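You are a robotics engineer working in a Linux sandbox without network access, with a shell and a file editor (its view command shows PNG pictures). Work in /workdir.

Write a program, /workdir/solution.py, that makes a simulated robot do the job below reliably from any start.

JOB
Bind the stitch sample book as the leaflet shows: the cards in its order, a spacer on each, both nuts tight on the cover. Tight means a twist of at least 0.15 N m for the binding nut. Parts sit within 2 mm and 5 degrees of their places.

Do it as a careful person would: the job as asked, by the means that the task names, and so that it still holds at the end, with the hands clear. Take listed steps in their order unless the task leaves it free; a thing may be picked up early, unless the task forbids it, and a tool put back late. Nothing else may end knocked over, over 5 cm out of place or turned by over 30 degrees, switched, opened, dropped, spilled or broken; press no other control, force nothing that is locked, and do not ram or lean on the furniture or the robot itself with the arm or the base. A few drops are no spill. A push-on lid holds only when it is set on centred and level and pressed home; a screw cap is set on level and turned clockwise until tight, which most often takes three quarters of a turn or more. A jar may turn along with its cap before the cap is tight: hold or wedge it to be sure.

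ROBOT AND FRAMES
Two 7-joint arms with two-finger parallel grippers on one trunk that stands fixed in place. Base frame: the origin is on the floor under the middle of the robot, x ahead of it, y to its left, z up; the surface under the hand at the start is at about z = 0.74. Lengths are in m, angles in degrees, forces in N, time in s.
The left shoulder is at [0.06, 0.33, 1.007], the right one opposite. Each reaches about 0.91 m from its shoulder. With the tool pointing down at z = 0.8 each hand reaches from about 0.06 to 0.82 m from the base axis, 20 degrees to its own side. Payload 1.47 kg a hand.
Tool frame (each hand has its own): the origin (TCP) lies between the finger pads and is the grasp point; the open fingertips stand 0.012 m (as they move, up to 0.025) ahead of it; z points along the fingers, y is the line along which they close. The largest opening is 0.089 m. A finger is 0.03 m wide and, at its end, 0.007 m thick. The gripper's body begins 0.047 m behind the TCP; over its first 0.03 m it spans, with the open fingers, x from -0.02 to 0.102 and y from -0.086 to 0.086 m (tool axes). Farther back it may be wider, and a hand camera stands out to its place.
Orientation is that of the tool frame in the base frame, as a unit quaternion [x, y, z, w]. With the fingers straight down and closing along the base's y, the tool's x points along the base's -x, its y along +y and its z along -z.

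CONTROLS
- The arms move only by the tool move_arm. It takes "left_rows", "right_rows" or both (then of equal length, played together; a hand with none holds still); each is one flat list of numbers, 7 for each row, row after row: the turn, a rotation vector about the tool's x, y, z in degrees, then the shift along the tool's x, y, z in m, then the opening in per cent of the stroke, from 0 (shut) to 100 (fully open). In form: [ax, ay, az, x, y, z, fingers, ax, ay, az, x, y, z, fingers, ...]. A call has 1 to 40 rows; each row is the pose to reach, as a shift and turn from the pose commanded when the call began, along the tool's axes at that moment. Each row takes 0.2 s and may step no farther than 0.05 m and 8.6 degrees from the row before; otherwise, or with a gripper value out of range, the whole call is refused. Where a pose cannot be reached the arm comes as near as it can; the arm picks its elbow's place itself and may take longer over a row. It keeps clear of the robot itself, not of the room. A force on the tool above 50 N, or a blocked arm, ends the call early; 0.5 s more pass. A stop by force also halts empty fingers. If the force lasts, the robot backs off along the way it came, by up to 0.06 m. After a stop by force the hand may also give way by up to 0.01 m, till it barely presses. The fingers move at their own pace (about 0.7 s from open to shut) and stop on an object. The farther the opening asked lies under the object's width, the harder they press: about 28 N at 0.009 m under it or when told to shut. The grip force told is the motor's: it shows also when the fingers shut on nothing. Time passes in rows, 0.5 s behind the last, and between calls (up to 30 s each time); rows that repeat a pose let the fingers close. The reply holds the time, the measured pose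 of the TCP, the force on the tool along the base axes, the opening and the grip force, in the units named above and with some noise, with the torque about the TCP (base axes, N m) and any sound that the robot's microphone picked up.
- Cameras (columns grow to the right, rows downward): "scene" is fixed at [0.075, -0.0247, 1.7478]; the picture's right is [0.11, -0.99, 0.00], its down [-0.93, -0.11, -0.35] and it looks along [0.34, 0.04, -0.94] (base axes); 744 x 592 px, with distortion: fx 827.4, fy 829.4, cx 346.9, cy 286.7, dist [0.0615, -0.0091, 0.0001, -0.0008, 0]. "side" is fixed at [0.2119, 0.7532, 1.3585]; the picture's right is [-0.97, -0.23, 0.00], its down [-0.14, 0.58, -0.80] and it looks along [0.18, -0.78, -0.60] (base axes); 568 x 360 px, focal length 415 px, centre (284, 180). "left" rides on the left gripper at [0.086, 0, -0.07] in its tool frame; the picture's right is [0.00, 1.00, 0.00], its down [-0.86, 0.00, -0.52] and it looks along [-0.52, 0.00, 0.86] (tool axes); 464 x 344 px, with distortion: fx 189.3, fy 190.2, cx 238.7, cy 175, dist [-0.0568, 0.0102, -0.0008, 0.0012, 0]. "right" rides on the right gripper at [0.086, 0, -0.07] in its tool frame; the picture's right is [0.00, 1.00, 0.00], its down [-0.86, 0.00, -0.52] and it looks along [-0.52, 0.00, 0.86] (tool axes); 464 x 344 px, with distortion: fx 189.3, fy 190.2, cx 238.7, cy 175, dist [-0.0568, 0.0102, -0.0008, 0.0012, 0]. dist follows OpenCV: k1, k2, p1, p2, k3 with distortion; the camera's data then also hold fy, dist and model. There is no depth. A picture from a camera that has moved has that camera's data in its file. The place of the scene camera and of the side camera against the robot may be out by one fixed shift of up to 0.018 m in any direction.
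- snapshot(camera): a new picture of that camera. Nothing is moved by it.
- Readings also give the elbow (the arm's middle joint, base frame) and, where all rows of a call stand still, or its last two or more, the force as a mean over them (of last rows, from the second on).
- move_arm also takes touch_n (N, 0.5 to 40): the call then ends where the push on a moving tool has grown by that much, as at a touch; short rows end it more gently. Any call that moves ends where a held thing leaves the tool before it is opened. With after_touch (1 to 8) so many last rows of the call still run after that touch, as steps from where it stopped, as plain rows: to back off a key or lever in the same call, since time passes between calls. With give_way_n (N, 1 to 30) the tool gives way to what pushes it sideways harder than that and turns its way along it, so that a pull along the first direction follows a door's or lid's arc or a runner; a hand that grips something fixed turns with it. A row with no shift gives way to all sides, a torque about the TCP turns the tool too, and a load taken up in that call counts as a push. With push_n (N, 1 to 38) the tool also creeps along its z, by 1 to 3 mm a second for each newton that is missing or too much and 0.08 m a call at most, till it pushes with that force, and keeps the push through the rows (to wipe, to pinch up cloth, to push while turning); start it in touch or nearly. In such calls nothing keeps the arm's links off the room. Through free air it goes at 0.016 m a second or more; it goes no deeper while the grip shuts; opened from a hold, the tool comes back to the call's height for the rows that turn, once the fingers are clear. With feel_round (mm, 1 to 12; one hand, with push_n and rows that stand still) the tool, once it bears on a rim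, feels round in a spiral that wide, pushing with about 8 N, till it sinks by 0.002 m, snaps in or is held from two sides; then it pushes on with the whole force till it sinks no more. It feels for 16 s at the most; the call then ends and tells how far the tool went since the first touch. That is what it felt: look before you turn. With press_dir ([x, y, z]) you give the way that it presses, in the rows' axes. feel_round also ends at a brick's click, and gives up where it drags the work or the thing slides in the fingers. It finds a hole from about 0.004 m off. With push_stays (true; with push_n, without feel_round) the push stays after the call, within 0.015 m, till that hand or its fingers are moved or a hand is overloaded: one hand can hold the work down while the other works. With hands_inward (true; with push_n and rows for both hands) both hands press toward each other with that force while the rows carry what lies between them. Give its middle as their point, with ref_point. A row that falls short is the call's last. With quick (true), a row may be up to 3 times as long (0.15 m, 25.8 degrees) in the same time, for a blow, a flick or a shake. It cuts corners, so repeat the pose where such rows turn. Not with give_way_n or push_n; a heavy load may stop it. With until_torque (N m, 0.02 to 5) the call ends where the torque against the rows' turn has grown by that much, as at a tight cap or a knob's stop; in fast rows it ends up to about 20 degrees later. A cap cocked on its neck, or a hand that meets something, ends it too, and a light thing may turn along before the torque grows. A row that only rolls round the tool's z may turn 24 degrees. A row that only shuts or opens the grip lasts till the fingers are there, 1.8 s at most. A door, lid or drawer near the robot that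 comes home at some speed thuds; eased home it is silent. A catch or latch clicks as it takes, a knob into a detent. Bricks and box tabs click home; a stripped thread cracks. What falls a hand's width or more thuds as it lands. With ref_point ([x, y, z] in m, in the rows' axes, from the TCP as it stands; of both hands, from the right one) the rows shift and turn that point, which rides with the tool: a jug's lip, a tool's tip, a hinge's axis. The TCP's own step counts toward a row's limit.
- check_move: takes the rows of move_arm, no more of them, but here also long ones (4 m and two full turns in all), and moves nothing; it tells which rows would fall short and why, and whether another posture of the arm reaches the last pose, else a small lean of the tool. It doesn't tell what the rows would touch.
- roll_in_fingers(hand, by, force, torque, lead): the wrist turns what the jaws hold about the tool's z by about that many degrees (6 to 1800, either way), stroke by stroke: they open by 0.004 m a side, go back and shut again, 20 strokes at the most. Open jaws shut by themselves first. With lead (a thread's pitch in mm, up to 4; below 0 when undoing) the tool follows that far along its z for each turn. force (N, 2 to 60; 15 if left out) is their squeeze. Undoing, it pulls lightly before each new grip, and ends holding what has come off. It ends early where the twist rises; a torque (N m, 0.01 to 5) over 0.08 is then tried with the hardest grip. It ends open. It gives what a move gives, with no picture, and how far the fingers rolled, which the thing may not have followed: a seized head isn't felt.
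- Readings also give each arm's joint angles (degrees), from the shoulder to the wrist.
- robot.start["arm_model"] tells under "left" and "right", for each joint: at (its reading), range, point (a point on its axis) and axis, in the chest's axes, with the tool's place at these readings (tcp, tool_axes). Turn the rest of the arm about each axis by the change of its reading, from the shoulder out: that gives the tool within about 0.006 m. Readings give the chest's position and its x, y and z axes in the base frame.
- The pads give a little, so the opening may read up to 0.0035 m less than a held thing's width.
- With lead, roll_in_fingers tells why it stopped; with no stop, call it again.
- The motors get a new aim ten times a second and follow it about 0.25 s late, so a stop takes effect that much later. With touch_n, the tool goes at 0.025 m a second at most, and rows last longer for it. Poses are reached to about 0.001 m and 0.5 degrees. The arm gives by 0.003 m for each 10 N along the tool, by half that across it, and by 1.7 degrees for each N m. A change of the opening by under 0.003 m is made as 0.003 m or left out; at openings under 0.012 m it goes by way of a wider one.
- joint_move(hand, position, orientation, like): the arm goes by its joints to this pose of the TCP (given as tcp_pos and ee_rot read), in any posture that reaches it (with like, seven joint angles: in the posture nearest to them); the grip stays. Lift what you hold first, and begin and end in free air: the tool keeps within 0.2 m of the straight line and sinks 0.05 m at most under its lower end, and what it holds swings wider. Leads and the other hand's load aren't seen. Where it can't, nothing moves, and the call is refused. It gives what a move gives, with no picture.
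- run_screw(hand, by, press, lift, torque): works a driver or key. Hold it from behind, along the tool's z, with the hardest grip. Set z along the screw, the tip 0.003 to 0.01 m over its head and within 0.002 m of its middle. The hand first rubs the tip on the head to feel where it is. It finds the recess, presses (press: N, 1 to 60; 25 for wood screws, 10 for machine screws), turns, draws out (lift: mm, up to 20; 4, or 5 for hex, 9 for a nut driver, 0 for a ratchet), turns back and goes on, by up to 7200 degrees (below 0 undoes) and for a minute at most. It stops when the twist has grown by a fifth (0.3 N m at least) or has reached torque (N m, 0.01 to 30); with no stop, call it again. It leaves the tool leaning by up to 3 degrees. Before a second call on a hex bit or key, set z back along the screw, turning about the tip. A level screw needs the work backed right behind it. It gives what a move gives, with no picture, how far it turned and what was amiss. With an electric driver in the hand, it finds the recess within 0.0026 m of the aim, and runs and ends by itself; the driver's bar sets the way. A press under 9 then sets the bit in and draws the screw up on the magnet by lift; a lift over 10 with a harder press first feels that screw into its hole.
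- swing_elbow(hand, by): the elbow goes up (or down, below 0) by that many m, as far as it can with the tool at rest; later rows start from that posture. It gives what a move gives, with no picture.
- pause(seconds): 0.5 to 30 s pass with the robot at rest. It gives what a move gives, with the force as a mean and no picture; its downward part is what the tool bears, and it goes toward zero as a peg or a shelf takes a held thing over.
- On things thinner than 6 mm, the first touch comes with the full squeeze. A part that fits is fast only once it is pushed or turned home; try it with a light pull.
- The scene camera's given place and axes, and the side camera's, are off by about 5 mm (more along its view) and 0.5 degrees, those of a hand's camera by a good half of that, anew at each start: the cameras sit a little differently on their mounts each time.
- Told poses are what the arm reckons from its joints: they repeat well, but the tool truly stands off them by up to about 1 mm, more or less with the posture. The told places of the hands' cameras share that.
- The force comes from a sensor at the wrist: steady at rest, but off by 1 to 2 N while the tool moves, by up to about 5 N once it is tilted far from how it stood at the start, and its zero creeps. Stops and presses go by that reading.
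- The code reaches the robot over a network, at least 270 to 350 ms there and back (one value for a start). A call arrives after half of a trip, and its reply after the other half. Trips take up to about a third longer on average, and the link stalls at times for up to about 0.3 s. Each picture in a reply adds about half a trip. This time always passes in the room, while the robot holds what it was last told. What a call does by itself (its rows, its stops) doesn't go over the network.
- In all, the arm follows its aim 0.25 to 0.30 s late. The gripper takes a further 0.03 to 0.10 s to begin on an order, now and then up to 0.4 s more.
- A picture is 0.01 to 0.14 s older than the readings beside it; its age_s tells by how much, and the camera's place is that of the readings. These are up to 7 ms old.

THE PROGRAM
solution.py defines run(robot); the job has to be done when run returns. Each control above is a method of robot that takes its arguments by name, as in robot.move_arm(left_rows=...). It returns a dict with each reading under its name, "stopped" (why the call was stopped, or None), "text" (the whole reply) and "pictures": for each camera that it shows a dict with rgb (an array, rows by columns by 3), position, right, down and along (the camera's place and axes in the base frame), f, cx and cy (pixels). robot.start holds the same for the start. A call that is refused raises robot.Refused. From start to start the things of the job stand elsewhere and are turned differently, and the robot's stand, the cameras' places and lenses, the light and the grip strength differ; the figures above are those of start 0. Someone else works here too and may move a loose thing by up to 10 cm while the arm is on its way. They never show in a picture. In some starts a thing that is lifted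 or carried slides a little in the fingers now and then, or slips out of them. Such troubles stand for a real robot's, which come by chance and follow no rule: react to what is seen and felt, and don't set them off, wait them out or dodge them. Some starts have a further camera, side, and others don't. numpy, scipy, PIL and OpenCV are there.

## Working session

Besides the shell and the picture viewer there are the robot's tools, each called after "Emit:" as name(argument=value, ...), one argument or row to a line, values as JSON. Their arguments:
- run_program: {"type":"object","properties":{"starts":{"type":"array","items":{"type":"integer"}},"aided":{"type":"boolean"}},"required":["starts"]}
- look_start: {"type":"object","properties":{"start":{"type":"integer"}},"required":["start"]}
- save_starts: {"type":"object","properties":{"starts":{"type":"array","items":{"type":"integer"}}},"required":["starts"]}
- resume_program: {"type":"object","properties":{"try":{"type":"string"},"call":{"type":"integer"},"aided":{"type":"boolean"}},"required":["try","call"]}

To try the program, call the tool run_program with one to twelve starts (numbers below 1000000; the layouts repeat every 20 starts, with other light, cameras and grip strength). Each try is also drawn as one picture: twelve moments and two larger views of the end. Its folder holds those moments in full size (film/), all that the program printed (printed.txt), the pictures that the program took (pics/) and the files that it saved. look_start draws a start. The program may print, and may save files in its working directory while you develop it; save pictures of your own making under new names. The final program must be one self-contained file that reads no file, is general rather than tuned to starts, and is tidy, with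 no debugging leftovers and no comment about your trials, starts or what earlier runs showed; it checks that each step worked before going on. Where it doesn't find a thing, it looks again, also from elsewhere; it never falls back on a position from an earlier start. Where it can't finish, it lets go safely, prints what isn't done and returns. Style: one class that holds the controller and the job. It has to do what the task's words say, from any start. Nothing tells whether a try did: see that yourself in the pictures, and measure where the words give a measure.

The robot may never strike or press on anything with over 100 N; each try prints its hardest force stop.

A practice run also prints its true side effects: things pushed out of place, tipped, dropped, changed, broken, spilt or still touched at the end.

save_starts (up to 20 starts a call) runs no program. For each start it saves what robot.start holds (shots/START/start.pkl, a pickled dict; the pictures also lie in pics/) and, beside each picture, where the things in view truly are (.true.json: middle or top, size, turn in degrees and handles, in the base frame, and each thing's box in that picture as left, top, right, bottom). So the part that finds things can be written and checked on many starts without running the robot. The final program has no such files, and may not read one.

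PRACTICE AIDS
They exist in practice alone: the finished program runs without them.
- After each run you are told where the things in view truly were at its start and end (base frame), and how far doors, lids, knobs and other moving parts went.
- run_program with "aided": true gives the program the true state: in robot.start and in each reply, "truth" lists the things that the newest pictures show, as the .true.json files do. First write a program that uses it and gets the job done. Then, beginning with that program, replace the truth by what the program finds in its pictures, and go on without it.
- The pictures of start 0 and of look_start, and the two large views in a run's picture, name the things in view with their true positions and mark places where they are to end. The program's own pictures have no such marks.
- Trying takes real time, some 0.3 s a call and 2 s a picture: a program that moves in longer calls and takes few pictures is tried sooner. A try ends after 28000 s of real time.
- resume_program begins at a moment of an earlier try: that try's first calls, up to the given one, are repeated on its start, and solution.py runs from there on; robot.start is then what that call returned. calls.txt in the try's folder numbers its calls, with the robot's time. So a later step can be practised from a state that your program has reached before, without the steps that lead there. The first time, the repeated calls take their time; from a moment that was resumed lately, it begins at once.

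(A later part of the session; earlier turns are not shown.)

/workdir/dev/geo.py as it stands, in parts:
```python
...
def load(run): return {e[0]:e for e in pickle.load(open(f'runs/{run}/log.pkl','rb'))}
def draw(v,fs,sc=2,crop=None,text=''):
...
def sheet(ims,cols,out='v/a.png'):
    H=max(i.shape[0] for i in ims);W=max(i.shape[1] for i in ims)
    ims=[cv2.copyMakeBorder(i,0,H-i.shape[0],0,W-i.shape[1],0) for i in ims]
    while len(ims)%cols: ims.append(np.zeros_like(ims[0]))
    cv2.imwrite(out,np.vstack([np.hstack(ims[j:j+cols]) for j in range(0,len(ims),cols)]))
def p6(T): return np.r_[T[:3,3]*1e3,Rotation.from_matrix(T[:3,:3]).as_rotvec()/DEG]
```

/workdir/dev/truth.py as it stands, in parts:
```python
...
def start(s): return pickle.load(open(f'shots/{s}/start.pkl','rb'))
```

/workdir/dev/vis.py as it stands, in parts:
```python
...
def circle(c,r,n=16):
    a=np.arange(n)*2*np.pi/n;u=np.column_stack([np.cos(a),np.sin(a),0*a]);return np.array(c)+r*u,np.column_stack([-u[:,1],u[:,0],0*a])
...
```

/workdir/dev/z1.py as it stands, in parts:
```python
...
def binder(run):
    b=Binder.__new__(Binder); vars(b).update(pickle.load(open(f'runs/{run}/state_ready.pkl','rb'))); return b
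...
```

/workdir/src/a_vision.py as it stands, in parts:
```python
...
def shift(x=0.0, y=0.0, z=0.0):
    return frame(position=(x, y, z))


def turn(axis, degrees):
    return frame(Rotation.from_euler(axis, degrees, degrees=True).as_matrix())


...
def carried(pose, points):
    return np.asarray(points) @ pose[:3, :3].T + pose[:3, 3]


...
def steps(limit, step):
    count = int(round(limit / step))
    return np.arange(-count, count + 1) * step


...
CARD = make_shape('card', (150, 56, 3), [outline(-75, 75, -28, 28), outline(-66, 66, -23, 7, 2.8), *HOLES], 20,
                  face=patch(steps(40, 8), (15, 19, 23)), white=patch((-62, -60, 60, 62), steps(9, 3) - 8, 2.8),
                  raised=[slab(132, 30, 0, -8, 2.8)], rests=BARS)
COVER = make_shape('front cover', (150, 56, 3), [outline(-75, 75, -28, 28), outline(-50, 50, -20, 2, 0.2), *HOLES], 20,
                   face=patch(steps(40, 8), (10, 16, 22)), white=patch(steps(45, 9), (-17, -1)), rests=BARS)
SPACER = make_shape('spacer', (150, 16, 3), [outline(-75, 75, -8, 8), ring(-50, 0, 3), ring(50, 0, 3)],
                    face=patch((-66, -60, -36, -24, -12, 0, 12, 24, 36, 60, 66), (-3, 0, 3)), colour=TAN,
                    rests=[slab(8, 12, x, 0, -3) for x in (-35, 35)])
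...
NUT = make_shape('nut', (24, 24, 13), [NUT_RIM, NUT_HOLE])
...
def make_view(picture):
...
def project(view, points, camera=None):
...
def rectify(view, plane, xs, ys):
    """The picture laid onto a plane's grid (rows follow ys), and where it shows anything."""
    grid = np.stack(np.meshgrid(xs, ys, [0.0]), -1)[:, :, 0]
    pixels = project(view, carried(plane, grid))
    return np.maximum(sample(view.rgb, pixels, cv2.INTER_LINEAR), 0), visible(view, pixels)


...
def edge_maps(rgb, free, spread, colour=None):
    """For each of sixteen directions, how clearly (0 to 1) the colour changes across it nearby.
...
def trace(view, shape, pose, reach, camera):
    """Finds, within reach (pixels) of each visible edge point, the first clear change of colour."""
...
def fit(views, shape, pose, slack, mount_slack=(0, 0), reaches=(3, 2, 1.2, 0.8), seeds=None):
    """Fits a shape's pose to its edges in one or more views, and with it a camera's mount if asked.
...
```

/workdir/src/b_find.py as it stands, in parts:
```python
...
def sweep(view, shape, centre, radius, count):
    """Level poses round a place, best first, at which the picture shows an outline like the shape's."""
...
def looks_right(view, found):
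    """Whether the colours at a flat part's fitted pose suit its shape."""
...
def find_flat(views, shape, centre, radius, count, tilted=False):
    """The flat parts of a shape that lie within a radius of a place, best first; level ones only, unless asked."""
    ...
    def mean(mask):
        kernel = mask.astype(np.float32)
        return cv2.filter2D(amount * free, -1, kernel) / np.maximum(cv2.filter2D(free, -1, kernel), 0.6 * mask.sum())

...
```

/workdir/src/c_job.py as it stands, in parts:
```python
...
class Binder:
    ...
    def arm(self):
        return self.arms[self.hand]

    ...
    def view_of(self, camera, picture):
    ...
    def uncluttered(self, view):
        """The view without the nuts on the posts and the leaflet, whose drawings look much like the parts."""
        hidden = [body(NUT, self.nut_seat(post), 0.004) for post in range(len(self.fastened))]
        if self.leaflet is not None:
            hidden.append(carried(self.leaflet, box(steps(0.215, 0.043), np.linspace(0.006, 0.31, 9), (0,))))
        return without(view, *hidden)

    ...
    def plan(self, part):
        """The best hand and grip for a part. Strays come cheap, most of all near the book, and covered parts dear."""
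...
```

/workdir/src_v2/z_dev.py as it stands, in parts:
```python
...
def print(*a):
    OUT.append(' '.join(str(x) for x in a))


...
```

```bash
cd /workdir; cat > dev/s1.py <<'EOF'
# real losses: the call, what was held, and the next sighting
import sys,re,glob
for f in sorted(sum([glob.glob(f'runs/{r}*/trace.txt') for r in sys.argv[1:]],[])):
    L=open(f).read().split('\n');layer=-1;shape=''
    for i,l in enumerate(L):
        if l.startswith('pressed'): layer=int(l.split()[1])
        if l.startswith('plan ('): plan=l; pi=i
        if 'held thing left' in l and 'INJECTED' not in L[i-1]:
            nxt=next((x for x in L[i:] if x.startswith('plan (')),'')
            j=L.index(nxt,i) if nxt else i
            sv=[x for x in L[i:j] if x.startswith('survey')][-1:] or ['']
            print(f[5:-10],'L%d'%(layer+1),plan[6:22],re.search(r'#\d+',l)[0],re.search(r'n\d+ \(.*?\)',l)[0],re.search(r'row \d+',l)[0],'->',sv[0][7:80])
EOF
python3 dev/s1.py 015 016 017 | cut -c1-200
```

```text
017_start1 L4 right True False #145 n11 (0.5111 -0.0392 0.8247) row 10 -> card 3 ((0.95 [493.6 -43.2 763.1 | 22.65 -22.95 -87.50] 29))
017_start12 L0 right True False #34 n12 (0.5618 0.0104 0.8283) row 11 -> card 3 ((0.97 [562.3 3.5 753.9 | 0.50 -0.49 -89.90] 1))
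017_start12 L11 left True True - #387 n6 (0.5333 0.1288 0.8922) row 3 -> nut 3 ((0.63 [565.4 116.0 804.8 | 0.26 -0.31 0.00] 0) (0.52 [558.1 215.6 
017_start12 L11 left True True - #404 n6 (0.5322 0.1284 0.8912) row 3 -> nut 3 ((0.68 [559.1 112.4 804.6 | 0.07 -0.35 0.00] 0) (0.52 [540.9 211.7 
017_start12 L11 left True True - #439 n14 (0.5781 0.1282 0.8371) row 4 -> nut 3 ((0.64 [480.7 135.9 797.7 | 0.18 -0.01 0.00] 0) (0.48 [581.3 127.9 
017_start12 L11 left True True - #480 n14 (0.5777 0.1307 0.8376) row 4 -> nut 3 ((0.53 [583.4 144.1 796.6 | -0.32 -0.18 0.00] 0) (0.51 [488.4 177.9
017_start12 L11 left True True - #506 n14 (0.4935 0.17 0.8369) row 11 -> nut 3 ((0.61 [577.9 222.5 796.5 | -0.11 0.20 0.00] 0) (0.58 [491.7 169.9 
017_start12 L11 left True True - #519 n14 (0.4932 0.1706 0.8378) row 10 -> nut 3 ((0.62 [492.0 168.7 802.3 | 0.08 -0.09 0.00] 0) (0.6 [577.1 222.8 7
017_start12 L11 left True True - #531 n14 (0.4928 0.1702 0.8367) row 10 -> nut 3 ((0.62 [492.3 168.8 802.5 | 0.07 -0.14 0.00] 0) (0.57 [577.6 221.9 
017_start12 L11 left True True - #545 n14 (0.4926 0.1703 0.8365) row 10 -> 
017_start18 L11 right True True  #436 n14 (0.6241 -0.1022 0.8397) row 13 -> nut 3 ((0.58 [621.6 -97.5 803.4 | -0.13 -0.14 0.00] 0))
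017_start18 L11 right True True  #492 n14 (0.6232 -0.1013 0.8425) row 13 -> 
017_start4 L5 right True False #147 n15 (0.3828 -0.1253 0.8355) row 5 -> spacer 3 ((0.99 [328.7 -34.7 758.0 | 0.04 0.18 -0.14] 0) (0.99 [328.8 -89
017_start4 L10 right True False #269 n11 (0.4278 -0.2311 0.8344) row 5 -> front cover 3 ((0.92 [416.4 -282.6 755.0 | -3.61 -3.70 -90.45] 5))
017_start4 L11 left True True - #455 n14 (0.4217 0.0789 0.8372) row 5 -> nut 3 ((0.6 [518.4 95.0 800.3 | -0.11 0.13 0.00] 0) (0.6 [417.5 83.9 797.
017_start4 L11 left True True - #467 n14 (0.4312 0.0566 0.8366) row 10 -> nut 3 ((0.65 [528.1 90.9 801.5 | -0.04 0.33 0.00] 0) (0.57 [441.1 41.4 79
017_start4 L11 left True True - #480 n14 (0.4332 0.0309 0.8368) row 14 -> nut 3 ((0.64 [529.9 90.3 801.8 | -0.24 0.29 0.00] 0) (0.53 [474.6 6.7 799
017_start4 L11 left True True - #507 n14 (0.4745 0.0298 0.838) row 7 -> nut 3 ((0.63 [388.6 75.7 803.0 | -0.15 0.27 0.00] 0))
017_start4 L11 left True True - #540 n14 (0.4764 0.0334 0.8374) row 7 -> nut 3 ((0.63 [478.6 46.1 799.3 | -0.16 0.15 0.00] 0) (0.55 [379.1 31.3 80
017_start6 L8 left True False  #211 n6 (0.5232 -0.1395 0.8042) row 6 -> card 3 ((0.95 [523.3 -138.7 777.0 | 0.29 -0.35 -89.91] 0))
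017_start9 L11 left True False  #283 n6 (0.6136 0.0784 0.8376) row 6 -> nut 3 ((0.65 [595.0 74.7 761.2 | 0.11 -0.10 0.00] 0))
```

```bash
cd /workdir; cat > dev/t1.sh <<'EOF'
#!/bin/bash
# summary of a trace from the nth DROPPING on
awk -v n=${2:-1} '/DROPPING/{c++} c>=n' runs/$1/trace.txt | awk '/ PIC /{p=$3} !/^   #/{ if ($0 ~ /^survey/ && $0 ~ /\(\)$/) next; if ($0 ~ /^(jig|INJ|UNW|weight|hole|stroke)/) next; print (($0 ~ /^survey/) ? "p" p " " : "") $0} /left the tool/{print "   LOST"}' | sed 's/True/T/g; s/False/F/g; s/\.00 / /g; s/right/r/; s/left /l /' | cut -c1-${4:-150} | head -${3:-60}
EOF
chmod +x dev/t1.sh; for s in 18 12 2; do echo == $s; grep -c DROPPING runs/018_start$s/trace.txt; grep DROPPING runs/018_start$s/trace.txt | tr '\n' ' '; echo; done; dev/t1.sh 018_start18 1 50
```

```text
== 18
1
DROPPING 2 t178 
== 12
6
DROPPING 0 t83 DROPPING 2 t305 DROPPING 3 t588 DROPPING 4 t957 DROPPING 5 t1025 DROPPING 6 t1481 
== 2
1
DROPPING 1 t178 
DROPPING 2 t178
   LOST
held card 0.44 [20.1 -0.1 -3.9 | 0.30 -25.92 -0.10] [610.4 -11.4 806.3 | -20.29 -20.59 -88.75]
p20 survey spacer 1 ((1 [480.0 9.3 759.7 | 0.15 -0.15 -0.62] 0) (1 [479.2 -45.3 758.8 | -0.03 0.02 -0.41] 0) (0.98 [480.2 64.5 759.3 | -0.01 -0.04 -0.
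p20 survey nut 1 ((0.54 [718.1 29.0 757.8 | 32.60 33.18 85.71] 42))
p20 survey card 3 ((0.82 [609.1 0.7 760.4 | 0.58 -0.78 -92.15] 1))
plan (l T F 7.352 SB [0.0 0.0 19.6 | -0 -0 -0.00])
drag [ -64.47 -117.66    0.  ] 12.04
p23 survey spacer 1 ((1 [480.8 11.4 758.4 | -0.01 -0.02 -0.27] 0) (0.9 [480.5 -43.6 758.5 | -0.04 -0.04 -0.38] 0))
p23 survey nut 1 ((0.64 [679.4 -161.3 759.6 | 0.10 0.07 0.00] 0))
p23 survey card 3 ((0.9 [598.8 -17.7 759.6 | 16.14 -16.14 -89.23] 21) (0.82 [647.3 -273.6 759.7 | 0.91 -0.45 -90.16] 1))
plan (r T T -2.434 ASB [-0.0 4.1 9.4 | 0.07 -32.11 -177.10])
p26 survey spacer 1 ((0.98 [479.5 -43.2 758.5 | -0.11 -0.11 -0.14] 0) (0.97 [479.7 11.7 758.1 | -0.06 -0.08 -0.38] 0) (0.94 [480.2 66.8 758.2 | -0.03 
p26 survey card 3 ((0.85 [598.3 -17.3 759.7 | 15.83 -15.80 -89.41] 20))
plan (r T T -2.059 ASB [-12.0 4.1 9.6 | 0.14 -31.46 -177.21])
p29 survey spacer 1 ((0.99 [480.2 11.9 758.5 | -0.08 -0.12 -0.28] 0) (0.97 [479.6 -43.1 758.4 | -0.18 -0.14 -0.23] 0) (0.93 [480.5 67.0 758.4 | -0.03 
p29 survey card 3 ((0.82 [598.2 -17.1 759.5 | 15.76 -15.81 -89.41] 20))
plan (r T T -1.645 ASB [-24.0 4.1 9.6 | 0.07 -31.40 -177.23])
drag [-20.72 -99.85   0.  ] 1.332
p32 survey spacer 1 ((1 [480.7 11.7 758.0 | -0.01 0.03 -0.25] 0) (0.98 [480.5 -43.3 758.4 | -0.05 -0.12 -0.35] 0))
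p32 survey nut 1 ((0.86 [681.3 -164.9 758.0 | 41.34 8.70 21.66] 42))
p32 survey card 3 ((0.86 [599.2 -17.4 759.5 | 16.06 -15.84 -89.13] 20) (0.85 [647.4 -273.9 759.2 | 1.16 -0.93 -90.31] 1))
plan (r T T -1.538 ASB [61.8 4.6 11.0 | 15.04 31.34 174.85])
p35 survey spacer 1 ((1 [479.7 -43.3 758.5 | -0.10 -0.14 -0.35] 0) (0.97 [480.1 11.9 758.4 | -0.07 -0.08 -0.29] 0) (0.92 [480.6 66.8 758.4 | -0.04 -0.
p35 survey card 3 ((0.86 [598.8 -17.3 759.8 | 15.88 -15.56 -89.36] 20))
plan (r T T -1.248 ASB [-40.1 4.1 9.7 | 0.40 -31.27 -177.22])
p38 survey spacer 1 ((1 [479.5 -43.3 758.4 | -0.09 -0.10 -0.31] 0) (0.97 [480.0 11.9 758.7 | -0.10 -0.05 -0.20] 0) (0.94 [480.3 66.8 758.6 | -0.03 -0.
p38 survey card 3 ((0.76 [598.9 -17.5 759.6 | 15.78 -15.76 -89.32] 20))
plan (r T T -1.103 ASB [58.0 4.1 9.6 | 0.11 -31.37 -177.23])
p41 survey spacer 1 ((0.99 [480.0 12.1 758.6 | -0.08 -0.11 -0.21] 0) (0.98 [480.7 67.0 758.9 | -0.05 -0.18 -0.22] 0) (0.97 [479.9 -43.0 758.9 | -0.10 
p41 survey card 3 ((0.84 [599.0 -17.3 759.4 | 15.28 -15.22 -89.40] 19))
plan (r T T -0.7779 ASB [-58.0 4.0 9.9 | 0.15 -30.35 -177.41])
p44 survey spacer 1 ((1 [479.4 -43.5 758.2 | -0.07 -0.09 -0.32] 0) (0.97 [479.8 11.7 758.3 | -0.10 -0.09 -0.17] 0) (0.94 [480.3 66.7 758.3 | -0.03 -0.
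p44 survey card 3 ((0.73 [599.0 -17.1 760.1 | 15.58 -15.16 -89.34] 20))
plan (r T T -0.6074 ASB [61.7 4.6 11.4 | 14.84 30.21 175.15])
drag [-20.42 -99.92   0.  ] 1.292
p47 survey spacer 1 ((1 [480.7 11.7 758.3 | -0 -0.10 -0.28] 0) (0.95 [480.4 -43.3 758.4 | -0.02 -0.08 -0.17] 0))
p47 survey nut 1 ((0.88 [681.6 -165.0 757.8 | 40.86 11.19 22.62] 42))
p47 survey card 3 ((0.78 [599.7 -17.6 760.2 | 16.12 -15.89 -88.88] 20) (0.76 [647.1 -272.8 759.8 | 1.11 -0.66 -90.33] 1))
plan (r T T -0.395 ASB [-24.0 4.1 9.5 | 0.20 -31.87 -177.13])
drag [ -19.82 -100.04    0.  ] 1.292
p50 survey spacer 1 ((1 [480.7 11.6 758.1 | -0.03 0.05 -0.30] 0) (0.92 [480.4 -43.5 758.3 | -0.03 -0.06 -0.37] 0))
p50 survey nut 1 ((0.78 [682.2 -164.5 757.6 | 40.14 15.55 42.55] 42))
p50 survey card 3 ((0.89 [599.9 -18.0 759.5 | 16.04 -15.60 -88.89] 20) (0.85 [647.4 -273.8 759.1 | 1.04 -1.01 -90.36] 1))
plan (r T T -0.06788 ASB [57.9 4.1 9.6 | 0.40 -31.51 -177.17])
p53 survey spacer 1 ((1 [479.9 11.8 758.2 | -0.04 -0.05 -0.33] 0) (0.96 [479.7 -43.1 758.6 | -0.16 -0.14 -0.18] 0) (0.9 [480.4 66.9 758.1 | -0.01 -0.0
p53 survey card 3 ((0.82 [599.5 -17.8 759.3 | 15.23 -15.26 -89.28] 19))
plan (r T T 0.08861 ASB [-40.0 4.0 9.9 | 0.04 -30.35 -177.42])
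p56 survey spacer 1 ((0.99 [480.0 11.5 758.2 | -0.03 -0.03 -0.32] 0) (0.97 [479.8 -43.1 758.6 | -0.17 -0.13 -0.29] 0) (0.93 [480.4 66.5 757.9 | 0 0.06
p56 survey card 3 ((0.84 [599.5 -17.8 759.7 | 15.77 -15.43 -89.27] 20))
```

```bash
cd /workdir; cat > dev/pp.py <<'EOF'
# usage: pp.py cols scale run:id ...   (id may be negative: from the end)
exec(open('dev/geo.py').read())
cols,sc=int(sys.argv[1]),float(sys.argv[2]);ims=[];cache={}
for a in sys.argv[3:]:
    run,i=a.split(':');L=cache.setdefault(run,None) or load(run);cache[run]=L;i=int(i)%len(L)
    t,c,r,last=L[i];v=make_view(r['pictures'][c]);v.free[:]=1
    ims.append(draw(v,[],sc*464/v.rgb.shape[1],None,f'{run} {i} {c}')[:int(sc*280)])
sheet(ims,cols)
EOF
python3 dev/pp.py 3 1.1 018_start18:18 018_start18:21 018_start18:22 018_start2:-1 018_start6:-1 018_start10:-1; dev/t1.sh 018_start12 6 14 130;  echo; dev/t1.sh 018_start2 1 100 130 | grep -v "survey nut\|survey spacer 1\|survey front" | head -30
```

```text
DROPPING 6 t1481
   LOST
held card 0.28 [-1.3 -1.2 -2.1 | 1.05 0.22 0.26] [560.3 10.8 807.9 | 1.03 -0.46 -89.59]
p152 survey spacer 1 ((0.93 [430.0 64.0 759.7 | 0.10 -0.13 -0.08] 0) (0.76 [595.4 10.8 762.2 | -0.09 0.01 90.39] 0))
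p152 survey nut 1 ((0.65 [653.1 27.3 760.1 | -0.08 0.04 0.00] 0))
p152 survey card 3 ((0.83 [542.4 39.6 767.8 | 30.07 -29.79 -85.84] 38) (0.69 [574.0 9.6 767.0 | 2.86 -2.89 -89.46] 4))
plan (l T T -2.021 ASB [-0.0 3.1 2.4 | -38.28 -0.01 0.00])
drag [ -0.9 100.    0. ] 1.156
p155 survey spacer 1 ((0.96 [430.2 119.5 758.8 | 0.07 -0.03 0.19] 0) (0.93 [430.3 64.5 758.6 | -0.01 0.06 0.11] 0))
p155 survey nut 1 ((0.63 [653.5 27.1 759.0 | -0 0.13 0.00] 0))
p155 survey card 3 ((0.81 [498.1 294.2 760.1 | 0.06 0.21 -89.95] 0))
plan None
p156 survey card 1 ((0.76 [577.9 1.2 768.0 | -0.06 -0.17 -90.52] 0) (0.75 [500.4 288.4 762.9 | 0.16 0.15 -89.75] 0))
p157 survey card 1 ((0.99 [498.4 294.6 760.9 | 0.19 0.18 -89.92] 0))

DROPPING 1 t178
   LOST
held spacer 0.26 [-27.0 0.4 -1.9 | 0.01 14.03 0.06] [516.1 -150.0 816.7 | -7.29 12.94 59.53]
p19 survey card 1 ((0.94 [573.0 -89.7 753.9 | 0.06 -0.03 -90.08] 0))
p19 survey spacer 3 ((0.91 [430.3 -34.3 758.4 | -0.44 -0.15 -0.27] 0) (0.89 [490.3 -156.9 760.9 | 9.74 -4.46 38.33] 11) (0.84 [430
plan (r T T -1.16  [26.8 2.9 20.0 | -7.61 7.25 -0.48])
held spacer 0.77 [-1.8 0.2 0.5 | -0.04 -0.13 -0.21] [580.8 -91.9 810.3 | -0.19 -0.11 89.66]
held spacer 0.64 [0.6 0.1 0.3 | -0.03 -0.26 -0.00] [592.1 -89.5 788.4 | 0 -0.31 89.65]
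REFERENCE 1.4 -0.2
pressed 1 0 1.7
pressed 1 0 1.5
pressed 1 0 1.5
p22 survey card 1 ((0.78 [498.1 194.6 759.4 | -0.14 -0.01 -89.96] 0))
plan None
p23 survey card 1 ((1 [503.5 207.4 761.0 | 0.23 0.03 -89.99] 0) (0.98 [604.3 -364.8 759.2 | -0.13 -0.26 -90.19] 0) (0.97 [403.7 20
p24 survey card 1 ((0.78 [498.5 194.2 759.9 | -0.14 -0.16 -89.82] 0))
plan None
p25 survey card 1 ((0.99 [503.6 207.4 760.8 | 0.21 0.02 -89.97] 0) (0.98 [604.2 -364.7 759.4 | -0.15 -0.27 -90.17] 0) (0.97 [403.6
p26 survey card 1 ((0.79 [498.3 194.3 759.5 | -0.12 -0 -89.94] 0))
plan None
p27 survey card 1 ((0.99 [503.6 207.4 760.8 | 0.23 0.02 -89.96] 0) (0.98 [604.2 -364.7 759.4 | -0.15 -0.25 -90.17] 0) (0.97 [403.6
p28 survey card 1 ((0.81 [498.0 194.3 759.4 | -0.07 0.01 -89.92] 0))
plan None
p29 survey card 1 ((0.99 [503.5 207.4 760.9 | 0.22 0.03 -89.99] 0) (0.98 [604.2 -364.8 759.3 | -0.12 -0.25 -90.14] 0) (0.97 [403.6
p30 survey card 1 ((0.81 [498.0 194.4 759.4 | -0.14 0.01 -89.93] 0))
plan None
p31 survey card 1 ((1 [503.6 207.4 760.8 | 0.23 0.01 -89.98] 0) (0.98 [604.2 -364.8 759.4 | -0.15 -0.25 -90.16] 0) (0.97 [403.6 20
p32 survey card 1 ((0.77 [498.1 194.6 759.4 | -0.12 0.07 -89.95] 0))
plan None
p33 survey card 1 ((0.99 [503.6 207.4 760.7 | 0.20 -0 -90.00] 0) (0.99 [604.2 -364.8 759.4 | -0.13 -0.26 -90.15] 0) (0.97 [403.7 2
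```

View /workdir/v/a.png

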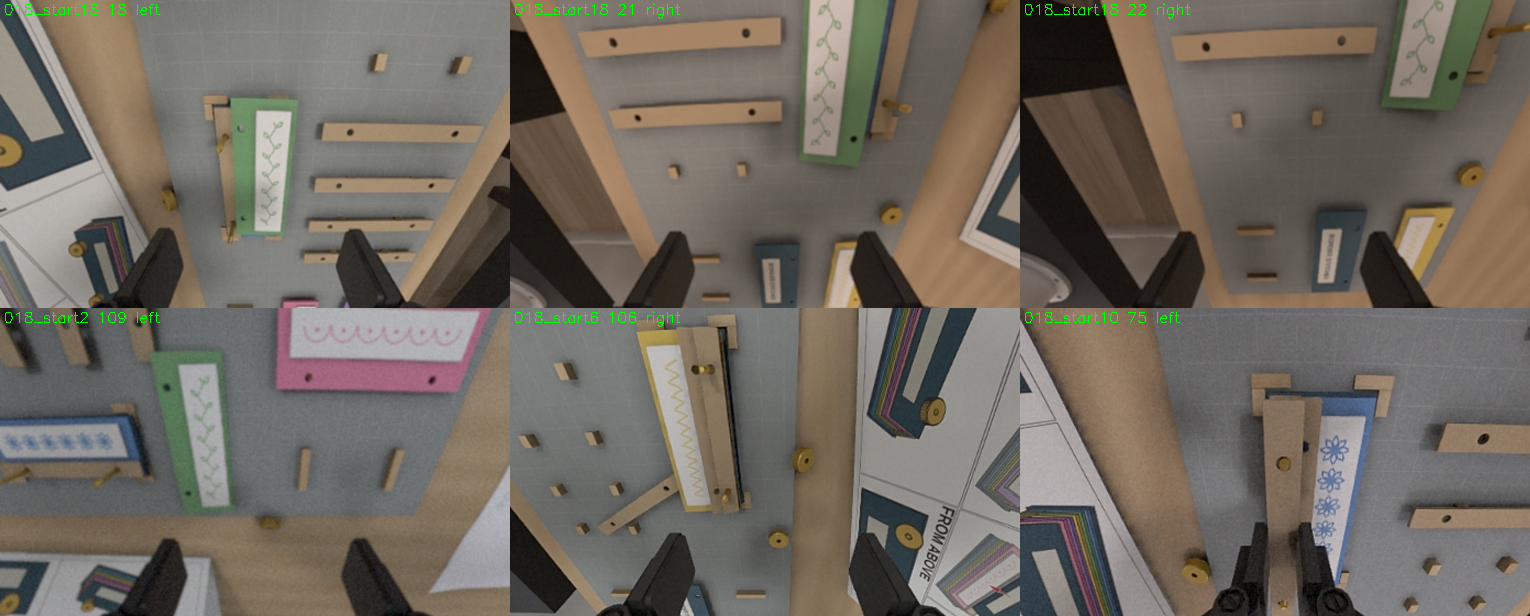

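```bash
cd /workdir; cat > dev/t1.sh <<'EOF'
#!/bin/bash
# summary of a trace from the nth DROPPING on: run n lines width
awk -v n=${2:-1} '/DROPPING/{c++} c>=n' runs/$1/trace.txt | awk '/ PIC /{p=$3} !/^   #/{ if ($0 ~ /^survey/) {if ($3==1 || $4==1) next; last="p" p " " $0; next}; if ($0 ~ /^(jig|INJ|UNW|weight|hole|stroke|held)/) next; if ($0 ~ /^plan/) {sub(/ \[.*/,""); print $0 " <" last; last=""} else print} /left the tool/{print "   LOST"}' | sed 's/True/T/g; s/False/F/g; s/right/r/; s/left /l /; s/survey //; s/\(\.[0-9]\)[0-9]\([] ]\)/\1\2/g; s/-\?0\.0\([] ]\)/0\1/g' | cut -c1-${4:-150} | head -${3:-60}
EOF
dev/t1.sh 018_start10 1 24 190; echo; dev/t1.sh 018_start6 1 30 170; cat > dev/c1.py <<'EOF'
exec(open('dev/z1.py').read().split("if __name__")[0])
run='018_start2';b=binder(run);L=load(run);print(np.array(b.order))
for part in b.loose: part.shape = next(s for s in (CARD, COVER, SPACER, NUT) if s.name == part.shape.name)
for i in (22,23):
    t,c,r,last=L[i];b.readings=last;b.hand='left';b.book=b.arm.book
    v=b.view_of(c,r['pictures'][c])
    for f in find_flat([b.uncluttered(v)],CARD,(.5,0.1,.757),.4,14): print(i,c,p6(f.pose)[:3],f.tint,np.linalg.norm(b.order-f.tint,axis=1))
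EOF
python3 dev/c1.py
```

```text
DROPPING 1 t205
   LOST
plan (r F T -1.342  <p22 spacer 3 ((0.9 [379.0 65.2 758.0 | -3.7 0 0.1] 4) (0.9 [379.3 10.6 758.9 | -1.7 -0.2 0.2] 2) (0.9 [379.3 -44.7 758.6 | -0.7 -0.2 0.2] 1) (0.7 [531.0 11.1 759.0 | 11.
plan (r F T -0.2884 ASB <p25 spacer 3 ((0.9 [379.3 120.1 757.6 | 0.6 0.2 0.1] 1) (0.9 [379.7 9.9 758.6 | -2.1 0 0.1] 2) (0.9 [379.4 65.0 758.1 | -1.3 0 0] 1) (0.9 [379.7 -45.0 759.2 | -1.1 -
plan (r F T -1.411  <p28 spacer 3 ((0.9 [379.2 65.4 757.6 | -0.7 0 0] 1) (0.9 [379.0 10.2 757.3 | -3.4 0.1 -0.1] 3) (0.9 [379.0 -44.9 757.6 | -3.3 0.1 0.1] 3) (0.8 [531.7 11.1 758.7 | 15.9 1
plan (r F T -0.1798 ASB <p31 spacer 3 ((0.9 [379.2 65.5 757.3 | 0.9 0.1 0] 1) (0.9 [379.4 10.2 757.8 | 0.3 0.2 0.1] 0) (0.9 [379.6 -44.9 758.2 | -0.3 -2.0 -179.9] 1))
plan (l F T -1.331  <p34 spacer 3 ((0.9 [379.0 65.2 757.4 | -1.0 0 0.1] 1) (0.9 [379.3 10.4 758.2 | -2.9 -0.2 0] 3) (0.9 [379.2 -44.8 758.2 | -1.7 -0.2 0.1] 2) (0.8 [531.0 10.9 758.9 | 9.0 9
plan (l F T -0.3354 ASB <p37 spacer 3 ((0.9 [379.3 64.9 759.3 | -0.2 -0.2 -0.2] 0) (0.9 [379.5 120 759.1 | -0.7 -0.2 -0.2] 1) (0.9 [379.1 10.3 760 | 0.4 -0.1 -0.3] 1))
plan (l T T -0.5706 ASB <p40 spacer 3 ((1 [379.9 64.8 759.1 | 0.2 -0.1 -0.1] 0) (0.9 [379.8 9.7 758.9 | 0 -0.2 -0.1] 0) (0.9 [379.6 -45.2 758.6 | -1.1 -0.2 0] 1) (0.8 [531.6 10 759.7 | 13.2 
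drag [ 59.9 -60   0.  ] 2.375
plan (l T T -0.1834 ASB <p43 spacer 3 ((0.9 [531.1 10.6 759.8 | 13.9 13.3 89.0] 17))
   LOST
plan (l T T -0.8961 SB <p46 spacer 3 ((1 [379.6 9.8 758.6 | 0.5 0 -0.1] 0) (0.9 [379.9 64.8 759.0 | -0.1 -0.1 -0.1] 0) (0.9 [379.5 -45.3 758.6 | 2.7 -0.1 0] 3) (0.8 [532.9 9.8 758.9 | 6.4 5.
plan (l T T -0.5163 SB <p49 spacer 3 ((1 [380 9.8 759.1 | -0.8 -0.2 -0.2] 1) (1 [379.9 -45.2 759.0 | 0.9 -0.3 -0.1] 1) (0.9 [379.8 65.0 758.9 | -0.6 -0.2 -0.1] 1) (0.8 [533.4 9.7 759.2 | 9.1
drag [ 60.3 119.8   0.  ] 2.844
plan (l F F 0.5455  <p52 spacer 3 ((0.9 [532.6 10.6 758.1 | 9.8 9.1 89.7] 12))
plan (l T F 0.2962  <
REFERENCE 1.7 -0.5
pressed 1 0 2.5
pressed 1 0 2.3
pressed 1 0 1.8
plan (l F F 0.5744  <p58 spacer 3 ((1 [379.5 -45.1 758.5 | -1.3 -0.1 0] 1) (0.9 [379.7 9.8 758.7 | 0.5 -0.1 -0.1] 1) (0.9 [379.8 65.0 758.8 | -0.7 0 -0.1] 1) (0.8 [542.5 9.2 759.1 | 12.9 12.
plan (r F F 0.5854  <p67 spacer 3 ((1 [378.9 65.2 757.4 | -2.3 0 0.1] 2) (0.9 [379.0 10.2 757.6 | -1.4 0 0.1] 1) (0.9 [379.2 -44.9 758.0 | -1.8 -0.1 0.1] 2) (0.8 [542.1 10.2 758.4 | 12.7 13.
plan (l T F 0.3249  <

DROPPING 0 t94
   LOST
plan (r T T -0.5245 A <p11 card 3 ((0.9 [447.7 -256.2 758.0 | -1.9 7.7 -91.0] 7))
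aside [160.2 -40.1 7.7 | -2.0 7.7 -89.5]
plan (r T T -1.264 S <p14 card 3 ((0.9 [481.9 -299.4 749.4 | -0.2 -1.6 -179.7] 1) (0.9 [547.8 -424.3 758.4 | 0 0 -89.9] 0))
pressed 0 0 3.469e-15
plan (r T F 0.2485  <
DROPPING 1 t203
   LOST
plan (r T F 0.287  <p21 spacer 3 ((0.9 [379.7 -84.3 758.4 | -1.5 0 0] 2) (0.9 [378.8 -194.8 759.1 | -2.1 -0.1 2.0] 2) (0.9 [379.7 -139.2 758.8 | -1.8 0.1 0] 2) (0.7 [437.
pressed 1 0 -0.1
plan (l T F 0.3211  <
pressed 2 0 0.2
plan (l T F 0.3826  <
pressed 3 0 3.469e-15
plan (r T F 0.2981  <
DROPPING 4 t356
   LOST
plan (r T T 1.465  <p34 card 3 ((0.8 [517.0 -241.3 762.5 | 7.2 7.3 -84.1] 9))
pressed 4 0 -1.076e-13
plan (r F T -1.4  <
plan (r T F 0.2626  <p40 spacer 3 ((0.9 [379.3 -84.2 757.4 | -0.5 0.3 0] 1) (0.9 [378.6 -195.3 758.9 | 0 1.9 1.9] 2) (0.9 [437.0 -215.6 759.8 | 1.0 1.6 28.9] 2))
DROPPING 5 t435
   LOST
plan (r F T -1.434  <p44 spacer 3 ((0.9 [379.3 -84.2 757.5 | -3.1 0 0] 3) (0.8 [532.7 -138.5 771.4 | 16.2 16.5 88.9] 21) (0.8 [433.7 -217.0 754.5 | -1.1 -4.4 30.8] 5))
plan (r F T -0.9306 ASB <p47 spacer 3 ((0.9 [379.4 -84.9 757.9 | -2.1 0.5 0] 2) (0.9 [434.1 -217.8 754.8 | 1.3 -3.3 30.8] 4))
plan (r T T -1.2 ASB <p50 spacer 3 ((1 [379.5 -84.0 757.7 | -1.3 -0.3 0] 1) (0.8 [532.6 -138.4 771.9 | 14.5 14.5 89.1] 19) (0.8 [433.9 -216.6 755.2 | 0.3 -4.0 30.8] 4))
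drag [ -39.9 -120    0.  ] 0.1265
plan (r T T -3.948 AS <p53 spacer 3 ((0.9 [379.7 -84.3 757.9 | -0.7 -0.1 0] 1) (0.8 [532.5 -138.3 771.9 | 9.9 10.2 89.6] 13) (0.8 [433.3 -217.0 754.6 | -2.8 -4.8 30.3] 6)
plan (r T T -0.4772 ASB <p56 spacer 3 ((1 [379.1 -84.3 757.2 | -1.5 0 0.1] 2) (0.8 [532.6 -138.3 771.6 | 17.1 17.4 88.7] 22) (0.8 [433.2 -217.0 754.6 | -2.4 -4.6 30.4] 5)
[[-0.26 -0.45]
 [-0.28  0.17]
 [ 0.12  0.69]
 [ 0.18 -0.32]
 [ 0.42  0.04]]
22 left [498.09 194.62 759.38] [0.45 0.04] [0.86 0.74 0.73 0.45 0.03]
23 scene [503.56 207.41 760.84] [0.43 0.04] [0.85 0.72 0.72 0.44 0.01]
23 scene [403.73 207.78 758.9 ] [ 0.19 -0.31] [0.47 0.67 1.   0.02 0.42]
23 scene [574.49 -68.37 756.24] [0.1  0.26] [0.8  0.39 0.43 0.59 0.38]
23 scene [604.57 207.61 759.41] [-0.27  0.15] [0.6  0.03 0.67 0.65 0.69]
```

```bash
cd /workdir; cat > dev/c1.py <<'EOF'
exec(open('dev/z1.py').read().split("if __name__")[0])
run='018_start2';b=binder(run);L=load(run)
t,c,r,last=L[22];b.readings=last;b.hand='left';b.book=b.arm.book
v=b.uncluttered(b.view_of(c,r['pictures'][c]));fs=[]
for pose in sweep(v,CARD,(.598,.195,.757),.13,6):
    for half in (0,180):
        f=fit([v],CARD,pose@turn('z',half),(3,3,4,.5,.5,2))
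        if f.support>.5: fs.append(f);print(p6(f.pose),round(f.support,2),looks_right(v,f))
sheet([draw(v,[],2),draw(v,fs,2)],2)
EOF
python3 dev/c1.py
```

```text
[495.01 194.6  752.98  -0.03   0.29  90.13] 0.54 False
[498.13 194.61 759.41  -0.17   0.03 -89.95] 0.78 True
```

View /workdir/v/a.png

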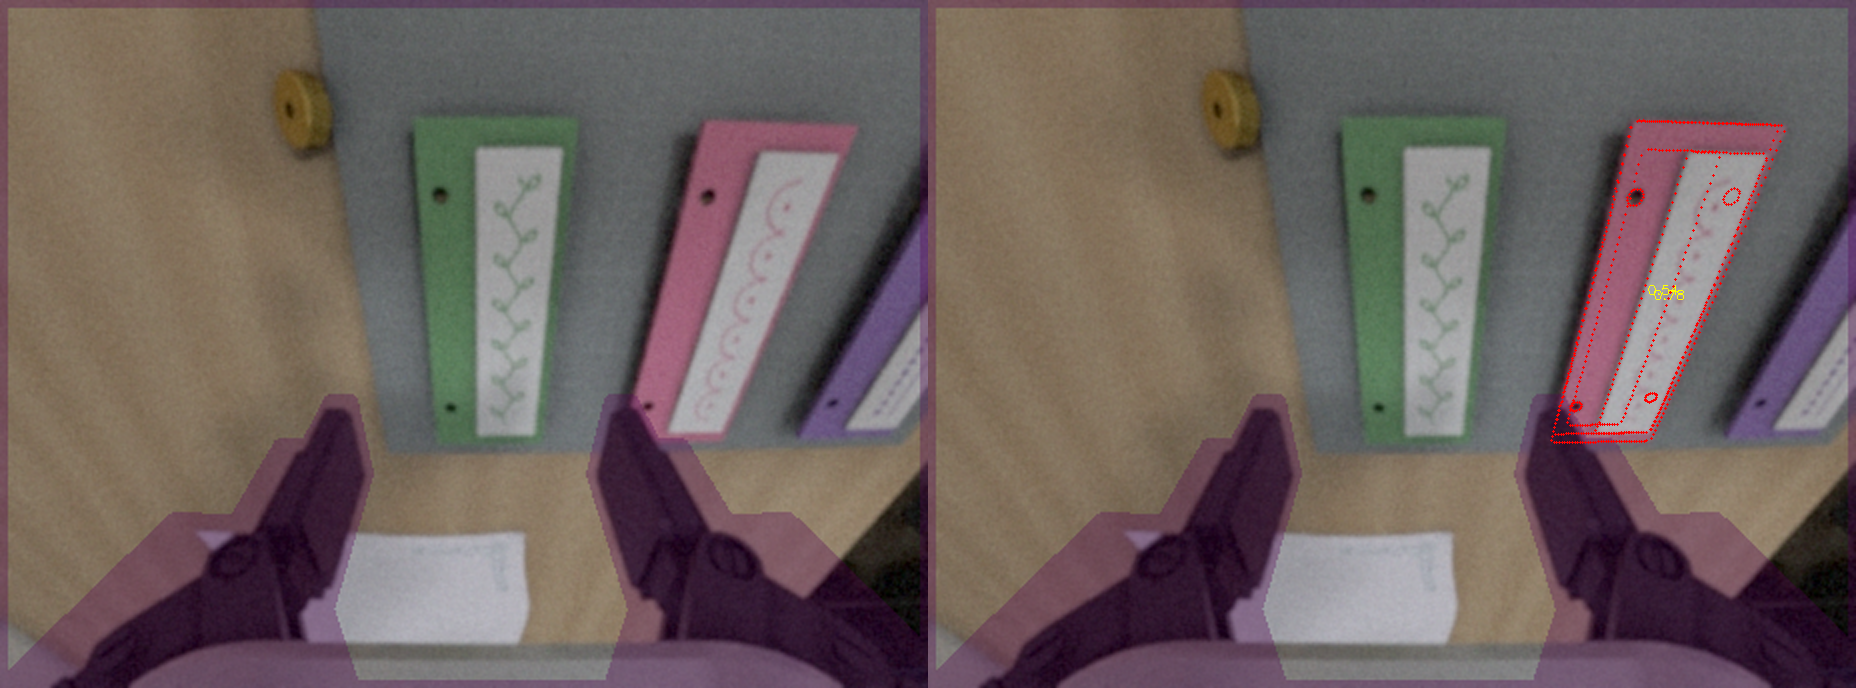

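```bash
cd /workdir; cat > dev/c1.py <<'EOF'
exec(open('dev/z1.py').read().split("if __name__")[0])
run='018_start2';b=binder(run);L=load(run)
t,c,r,last=L[22];b.readings=last;b.hand='left';b.book=b.arm.book
v=b.uncluttered(b.view_of(c,r['pictures'][c]));fs=[]
for pose in sweep(v,CARD,(.598,.195,.757),.13,10):
    print(p6(pose),end=' ')
    for half in (0,180):
        f=fit([v],CARD,pose@turn('z',half),(3,3,4,.5,.5,2))
        print(round(f.support,2),p6(f.pose)[:3],end=' ')
    print()
T=shift(.598,.195,.758)@turn('z',-90)
f=fit([v],CARD,T,(3,3,4,.5,.5,2));print(f.support,p6(f.pose))
tr=trace(v,CARD,f.pose,1.5,v.camera)
im=draw(v,[],3,(170,330,40,240))
e=((project(v,carried(f.pose,tr.points))-tr.pixels)*tr.across).sum(1)
for p,x in zip(tr.pixels,e): cv2.circle(im,tuple(np.round((p+.5-(170,40))*3-.5).astype(int)),1,(0,255,0) if abs(x)<.6 else (0,0,255),-1)
offsets=steps(.205,.002)
rgb,free=rectify(v,shift(.598,.195,.757),offsets,offsets)
m=edge_maps(rgb,free,3)
sheet([im,cv2.resize(rgb[...,::-1].astype(np.uint8),None,fx=3,fy=3),cv2.resize(np.dstack([m[0],m[4],m[0]*0])*255,None,fx=3,fy=3).astype(np.uint8)],3)
EOF
python3 dev/c1.py
```

```text
[600. 193. 757.   0.   0.  90.] 0.39 [599.93 195.05 747.39] 0.49 [597.65 194.5  754.39] 
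[496. 195. 757.   0.   0.  90.] 0.54 [495.01 194.6  752.98] 0.78 [498.13 194.61 759.41] 
[470. 203. 757.   0.   0.  93.] 0.33 [470.59 203.61 755.56] 0.29 [470.09 203.72 755.26] 
[630. 199. 757.   0.   0.  90.] 0.42 [632.7  201.75 746.12] 0.39 [627.66 201.6  750.02] 
[548. 149. 757.   0.   0.   0.] 0.34 [544.25 148.87 755.36] 0.36 [544.21 148.42 755.4 ] 
[550. 199. 757.   0.   0.  90.] 0.4 [550.16 202.27 750.5 ] 0.33 [546.82 202.39 751.43] 
[580. 203. 757.   0.   0.  90.] 0.54 [581.56 203.84 756.57] 0.44 [579.48 204.23 748.86] 
[562. 203. 757.   0.   0.  90.] 0.38 [559.89 204.8  748.83] 0.38 [558.98 206.46 750.31] 
[532. 199. 757.   0.   0.  90.] 0.31 [526.75 202.01 750.53] 0.51 [529.78 201.9  757.85] 
[548. 237. 757.   0.   0.   0.] 0.35 [544.34 239.05 755.61] 0.35 [545.14 239.47 756.54] 
0.7207738378806033 [597.93 194.51 758.89   0.1   -0.08 -90.06]
```

View /workdir/v/a.png

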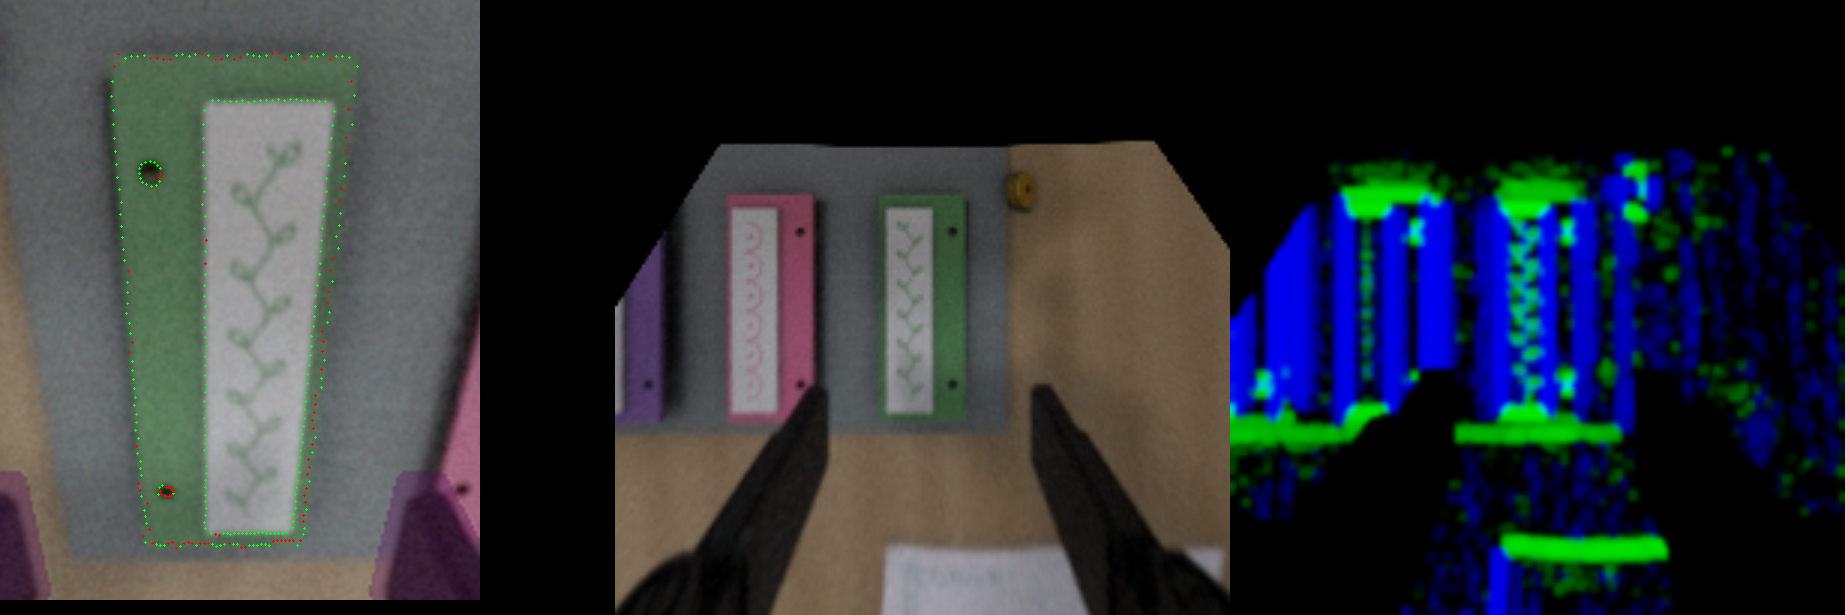

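```bash
cd /workdir; ls shots | sort -n | tr '\n' ' '; cat > dev/n1.py <<'EOF'
exec(open('dev/geo.py').read())
import glob
def quality(rgb):
    g=np.asarray(rgb,np.float32).mean(2)
    hp=g-cv2.GaussianBlur(g,(0,0),1.5)
    noise=np.median(np.abs(hp))*1.48
    a=cv2.GaussianBlur(g,(0,0),.7);b=cv2.GaussianBlur(g,(0,0),2.5)
    ga=np.hypot(*np.gradient(a));gb=np.hypot(*np.gradient(b))
    m=(gb>np.percentile(gb,98))&(ga>=cv2.dilate(ga,np.ones((3,3)))*.9)
    r=np.median(ga[m]/gb[m]); s=np.sqrt(max((6.25+.33-r*r*(.49+.33))/(r*r-1),0))
    return noise,s,np.median(g)
if __name__=='__main__':
  rows=[]
  for d in sorted(glob.glob('shots/*'),key=lambda x:int(x.split('/')[1])):
    r=start(int(d.split('/')[1]))
    for c in ('left','right'): rows.append((int(d.split('/')[1]),c[0],*quality(r['pictures'][c]['rgb'])))
  a=np.array([x[2:] for x in rows]);print(len(a));print(np.percentile(a,[0,10,50,90,97,100],axis=0).T)
  print([(s,c,round(n,1),round(b,2),round(m)) for s,c,n,b,m in sorted(rows,key=lambda x:-x[2]*x[3]**1.5/x[4])[:14]])
EOF
python3 dev/n1.py
```

```text
0 1 2 3 4 5 6 7 8 9 10 11 12 13 14 15 16 17 18 19 40
[[  1.14   1.36   1.84   2.65   2.8    3.03]
 [  0.     0.22   0.55   0.84   0.99   1.08]
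 [ 75.67  83.13  95.33 112.37 123.44 125.  ]]
[(2, 'l', np.float32(2.6), np.float32(1.08), 80), (17, 'l', np.float32(2.7), np.float32(0.99), 84), (5, 'r', np.float32(2.6), np.float32(0.98), 119), (0, 'l', np.float32(2.6), np.float32(0.74), 80), (8, 'l', np.float32(2.5), np.float32(0.77), 87), (12, 'l', np.float32(1.9), np.float32(0.92), 99), (1, 'l', np.float32(2.7), np.float32(0.66), 96), (7, 'l', np.float32(1.9), np.float32(0.83), 97), (8, 'r', np.float32(1.8), np.float32(0.76), 84), (3, 'r', np.float32(2.3), np.float32(0.79), 109), (13, 'r', np.float32(1.6), np.float32(0.8), 81), (15, 'l', np.float32(2.0), np.float32(0.69), 95), (14, 'r', np.float32(1.7), np.float32(0.73), 97), (4, 'l', np.float32(2.5), np.float32(0.55), 95)]
```

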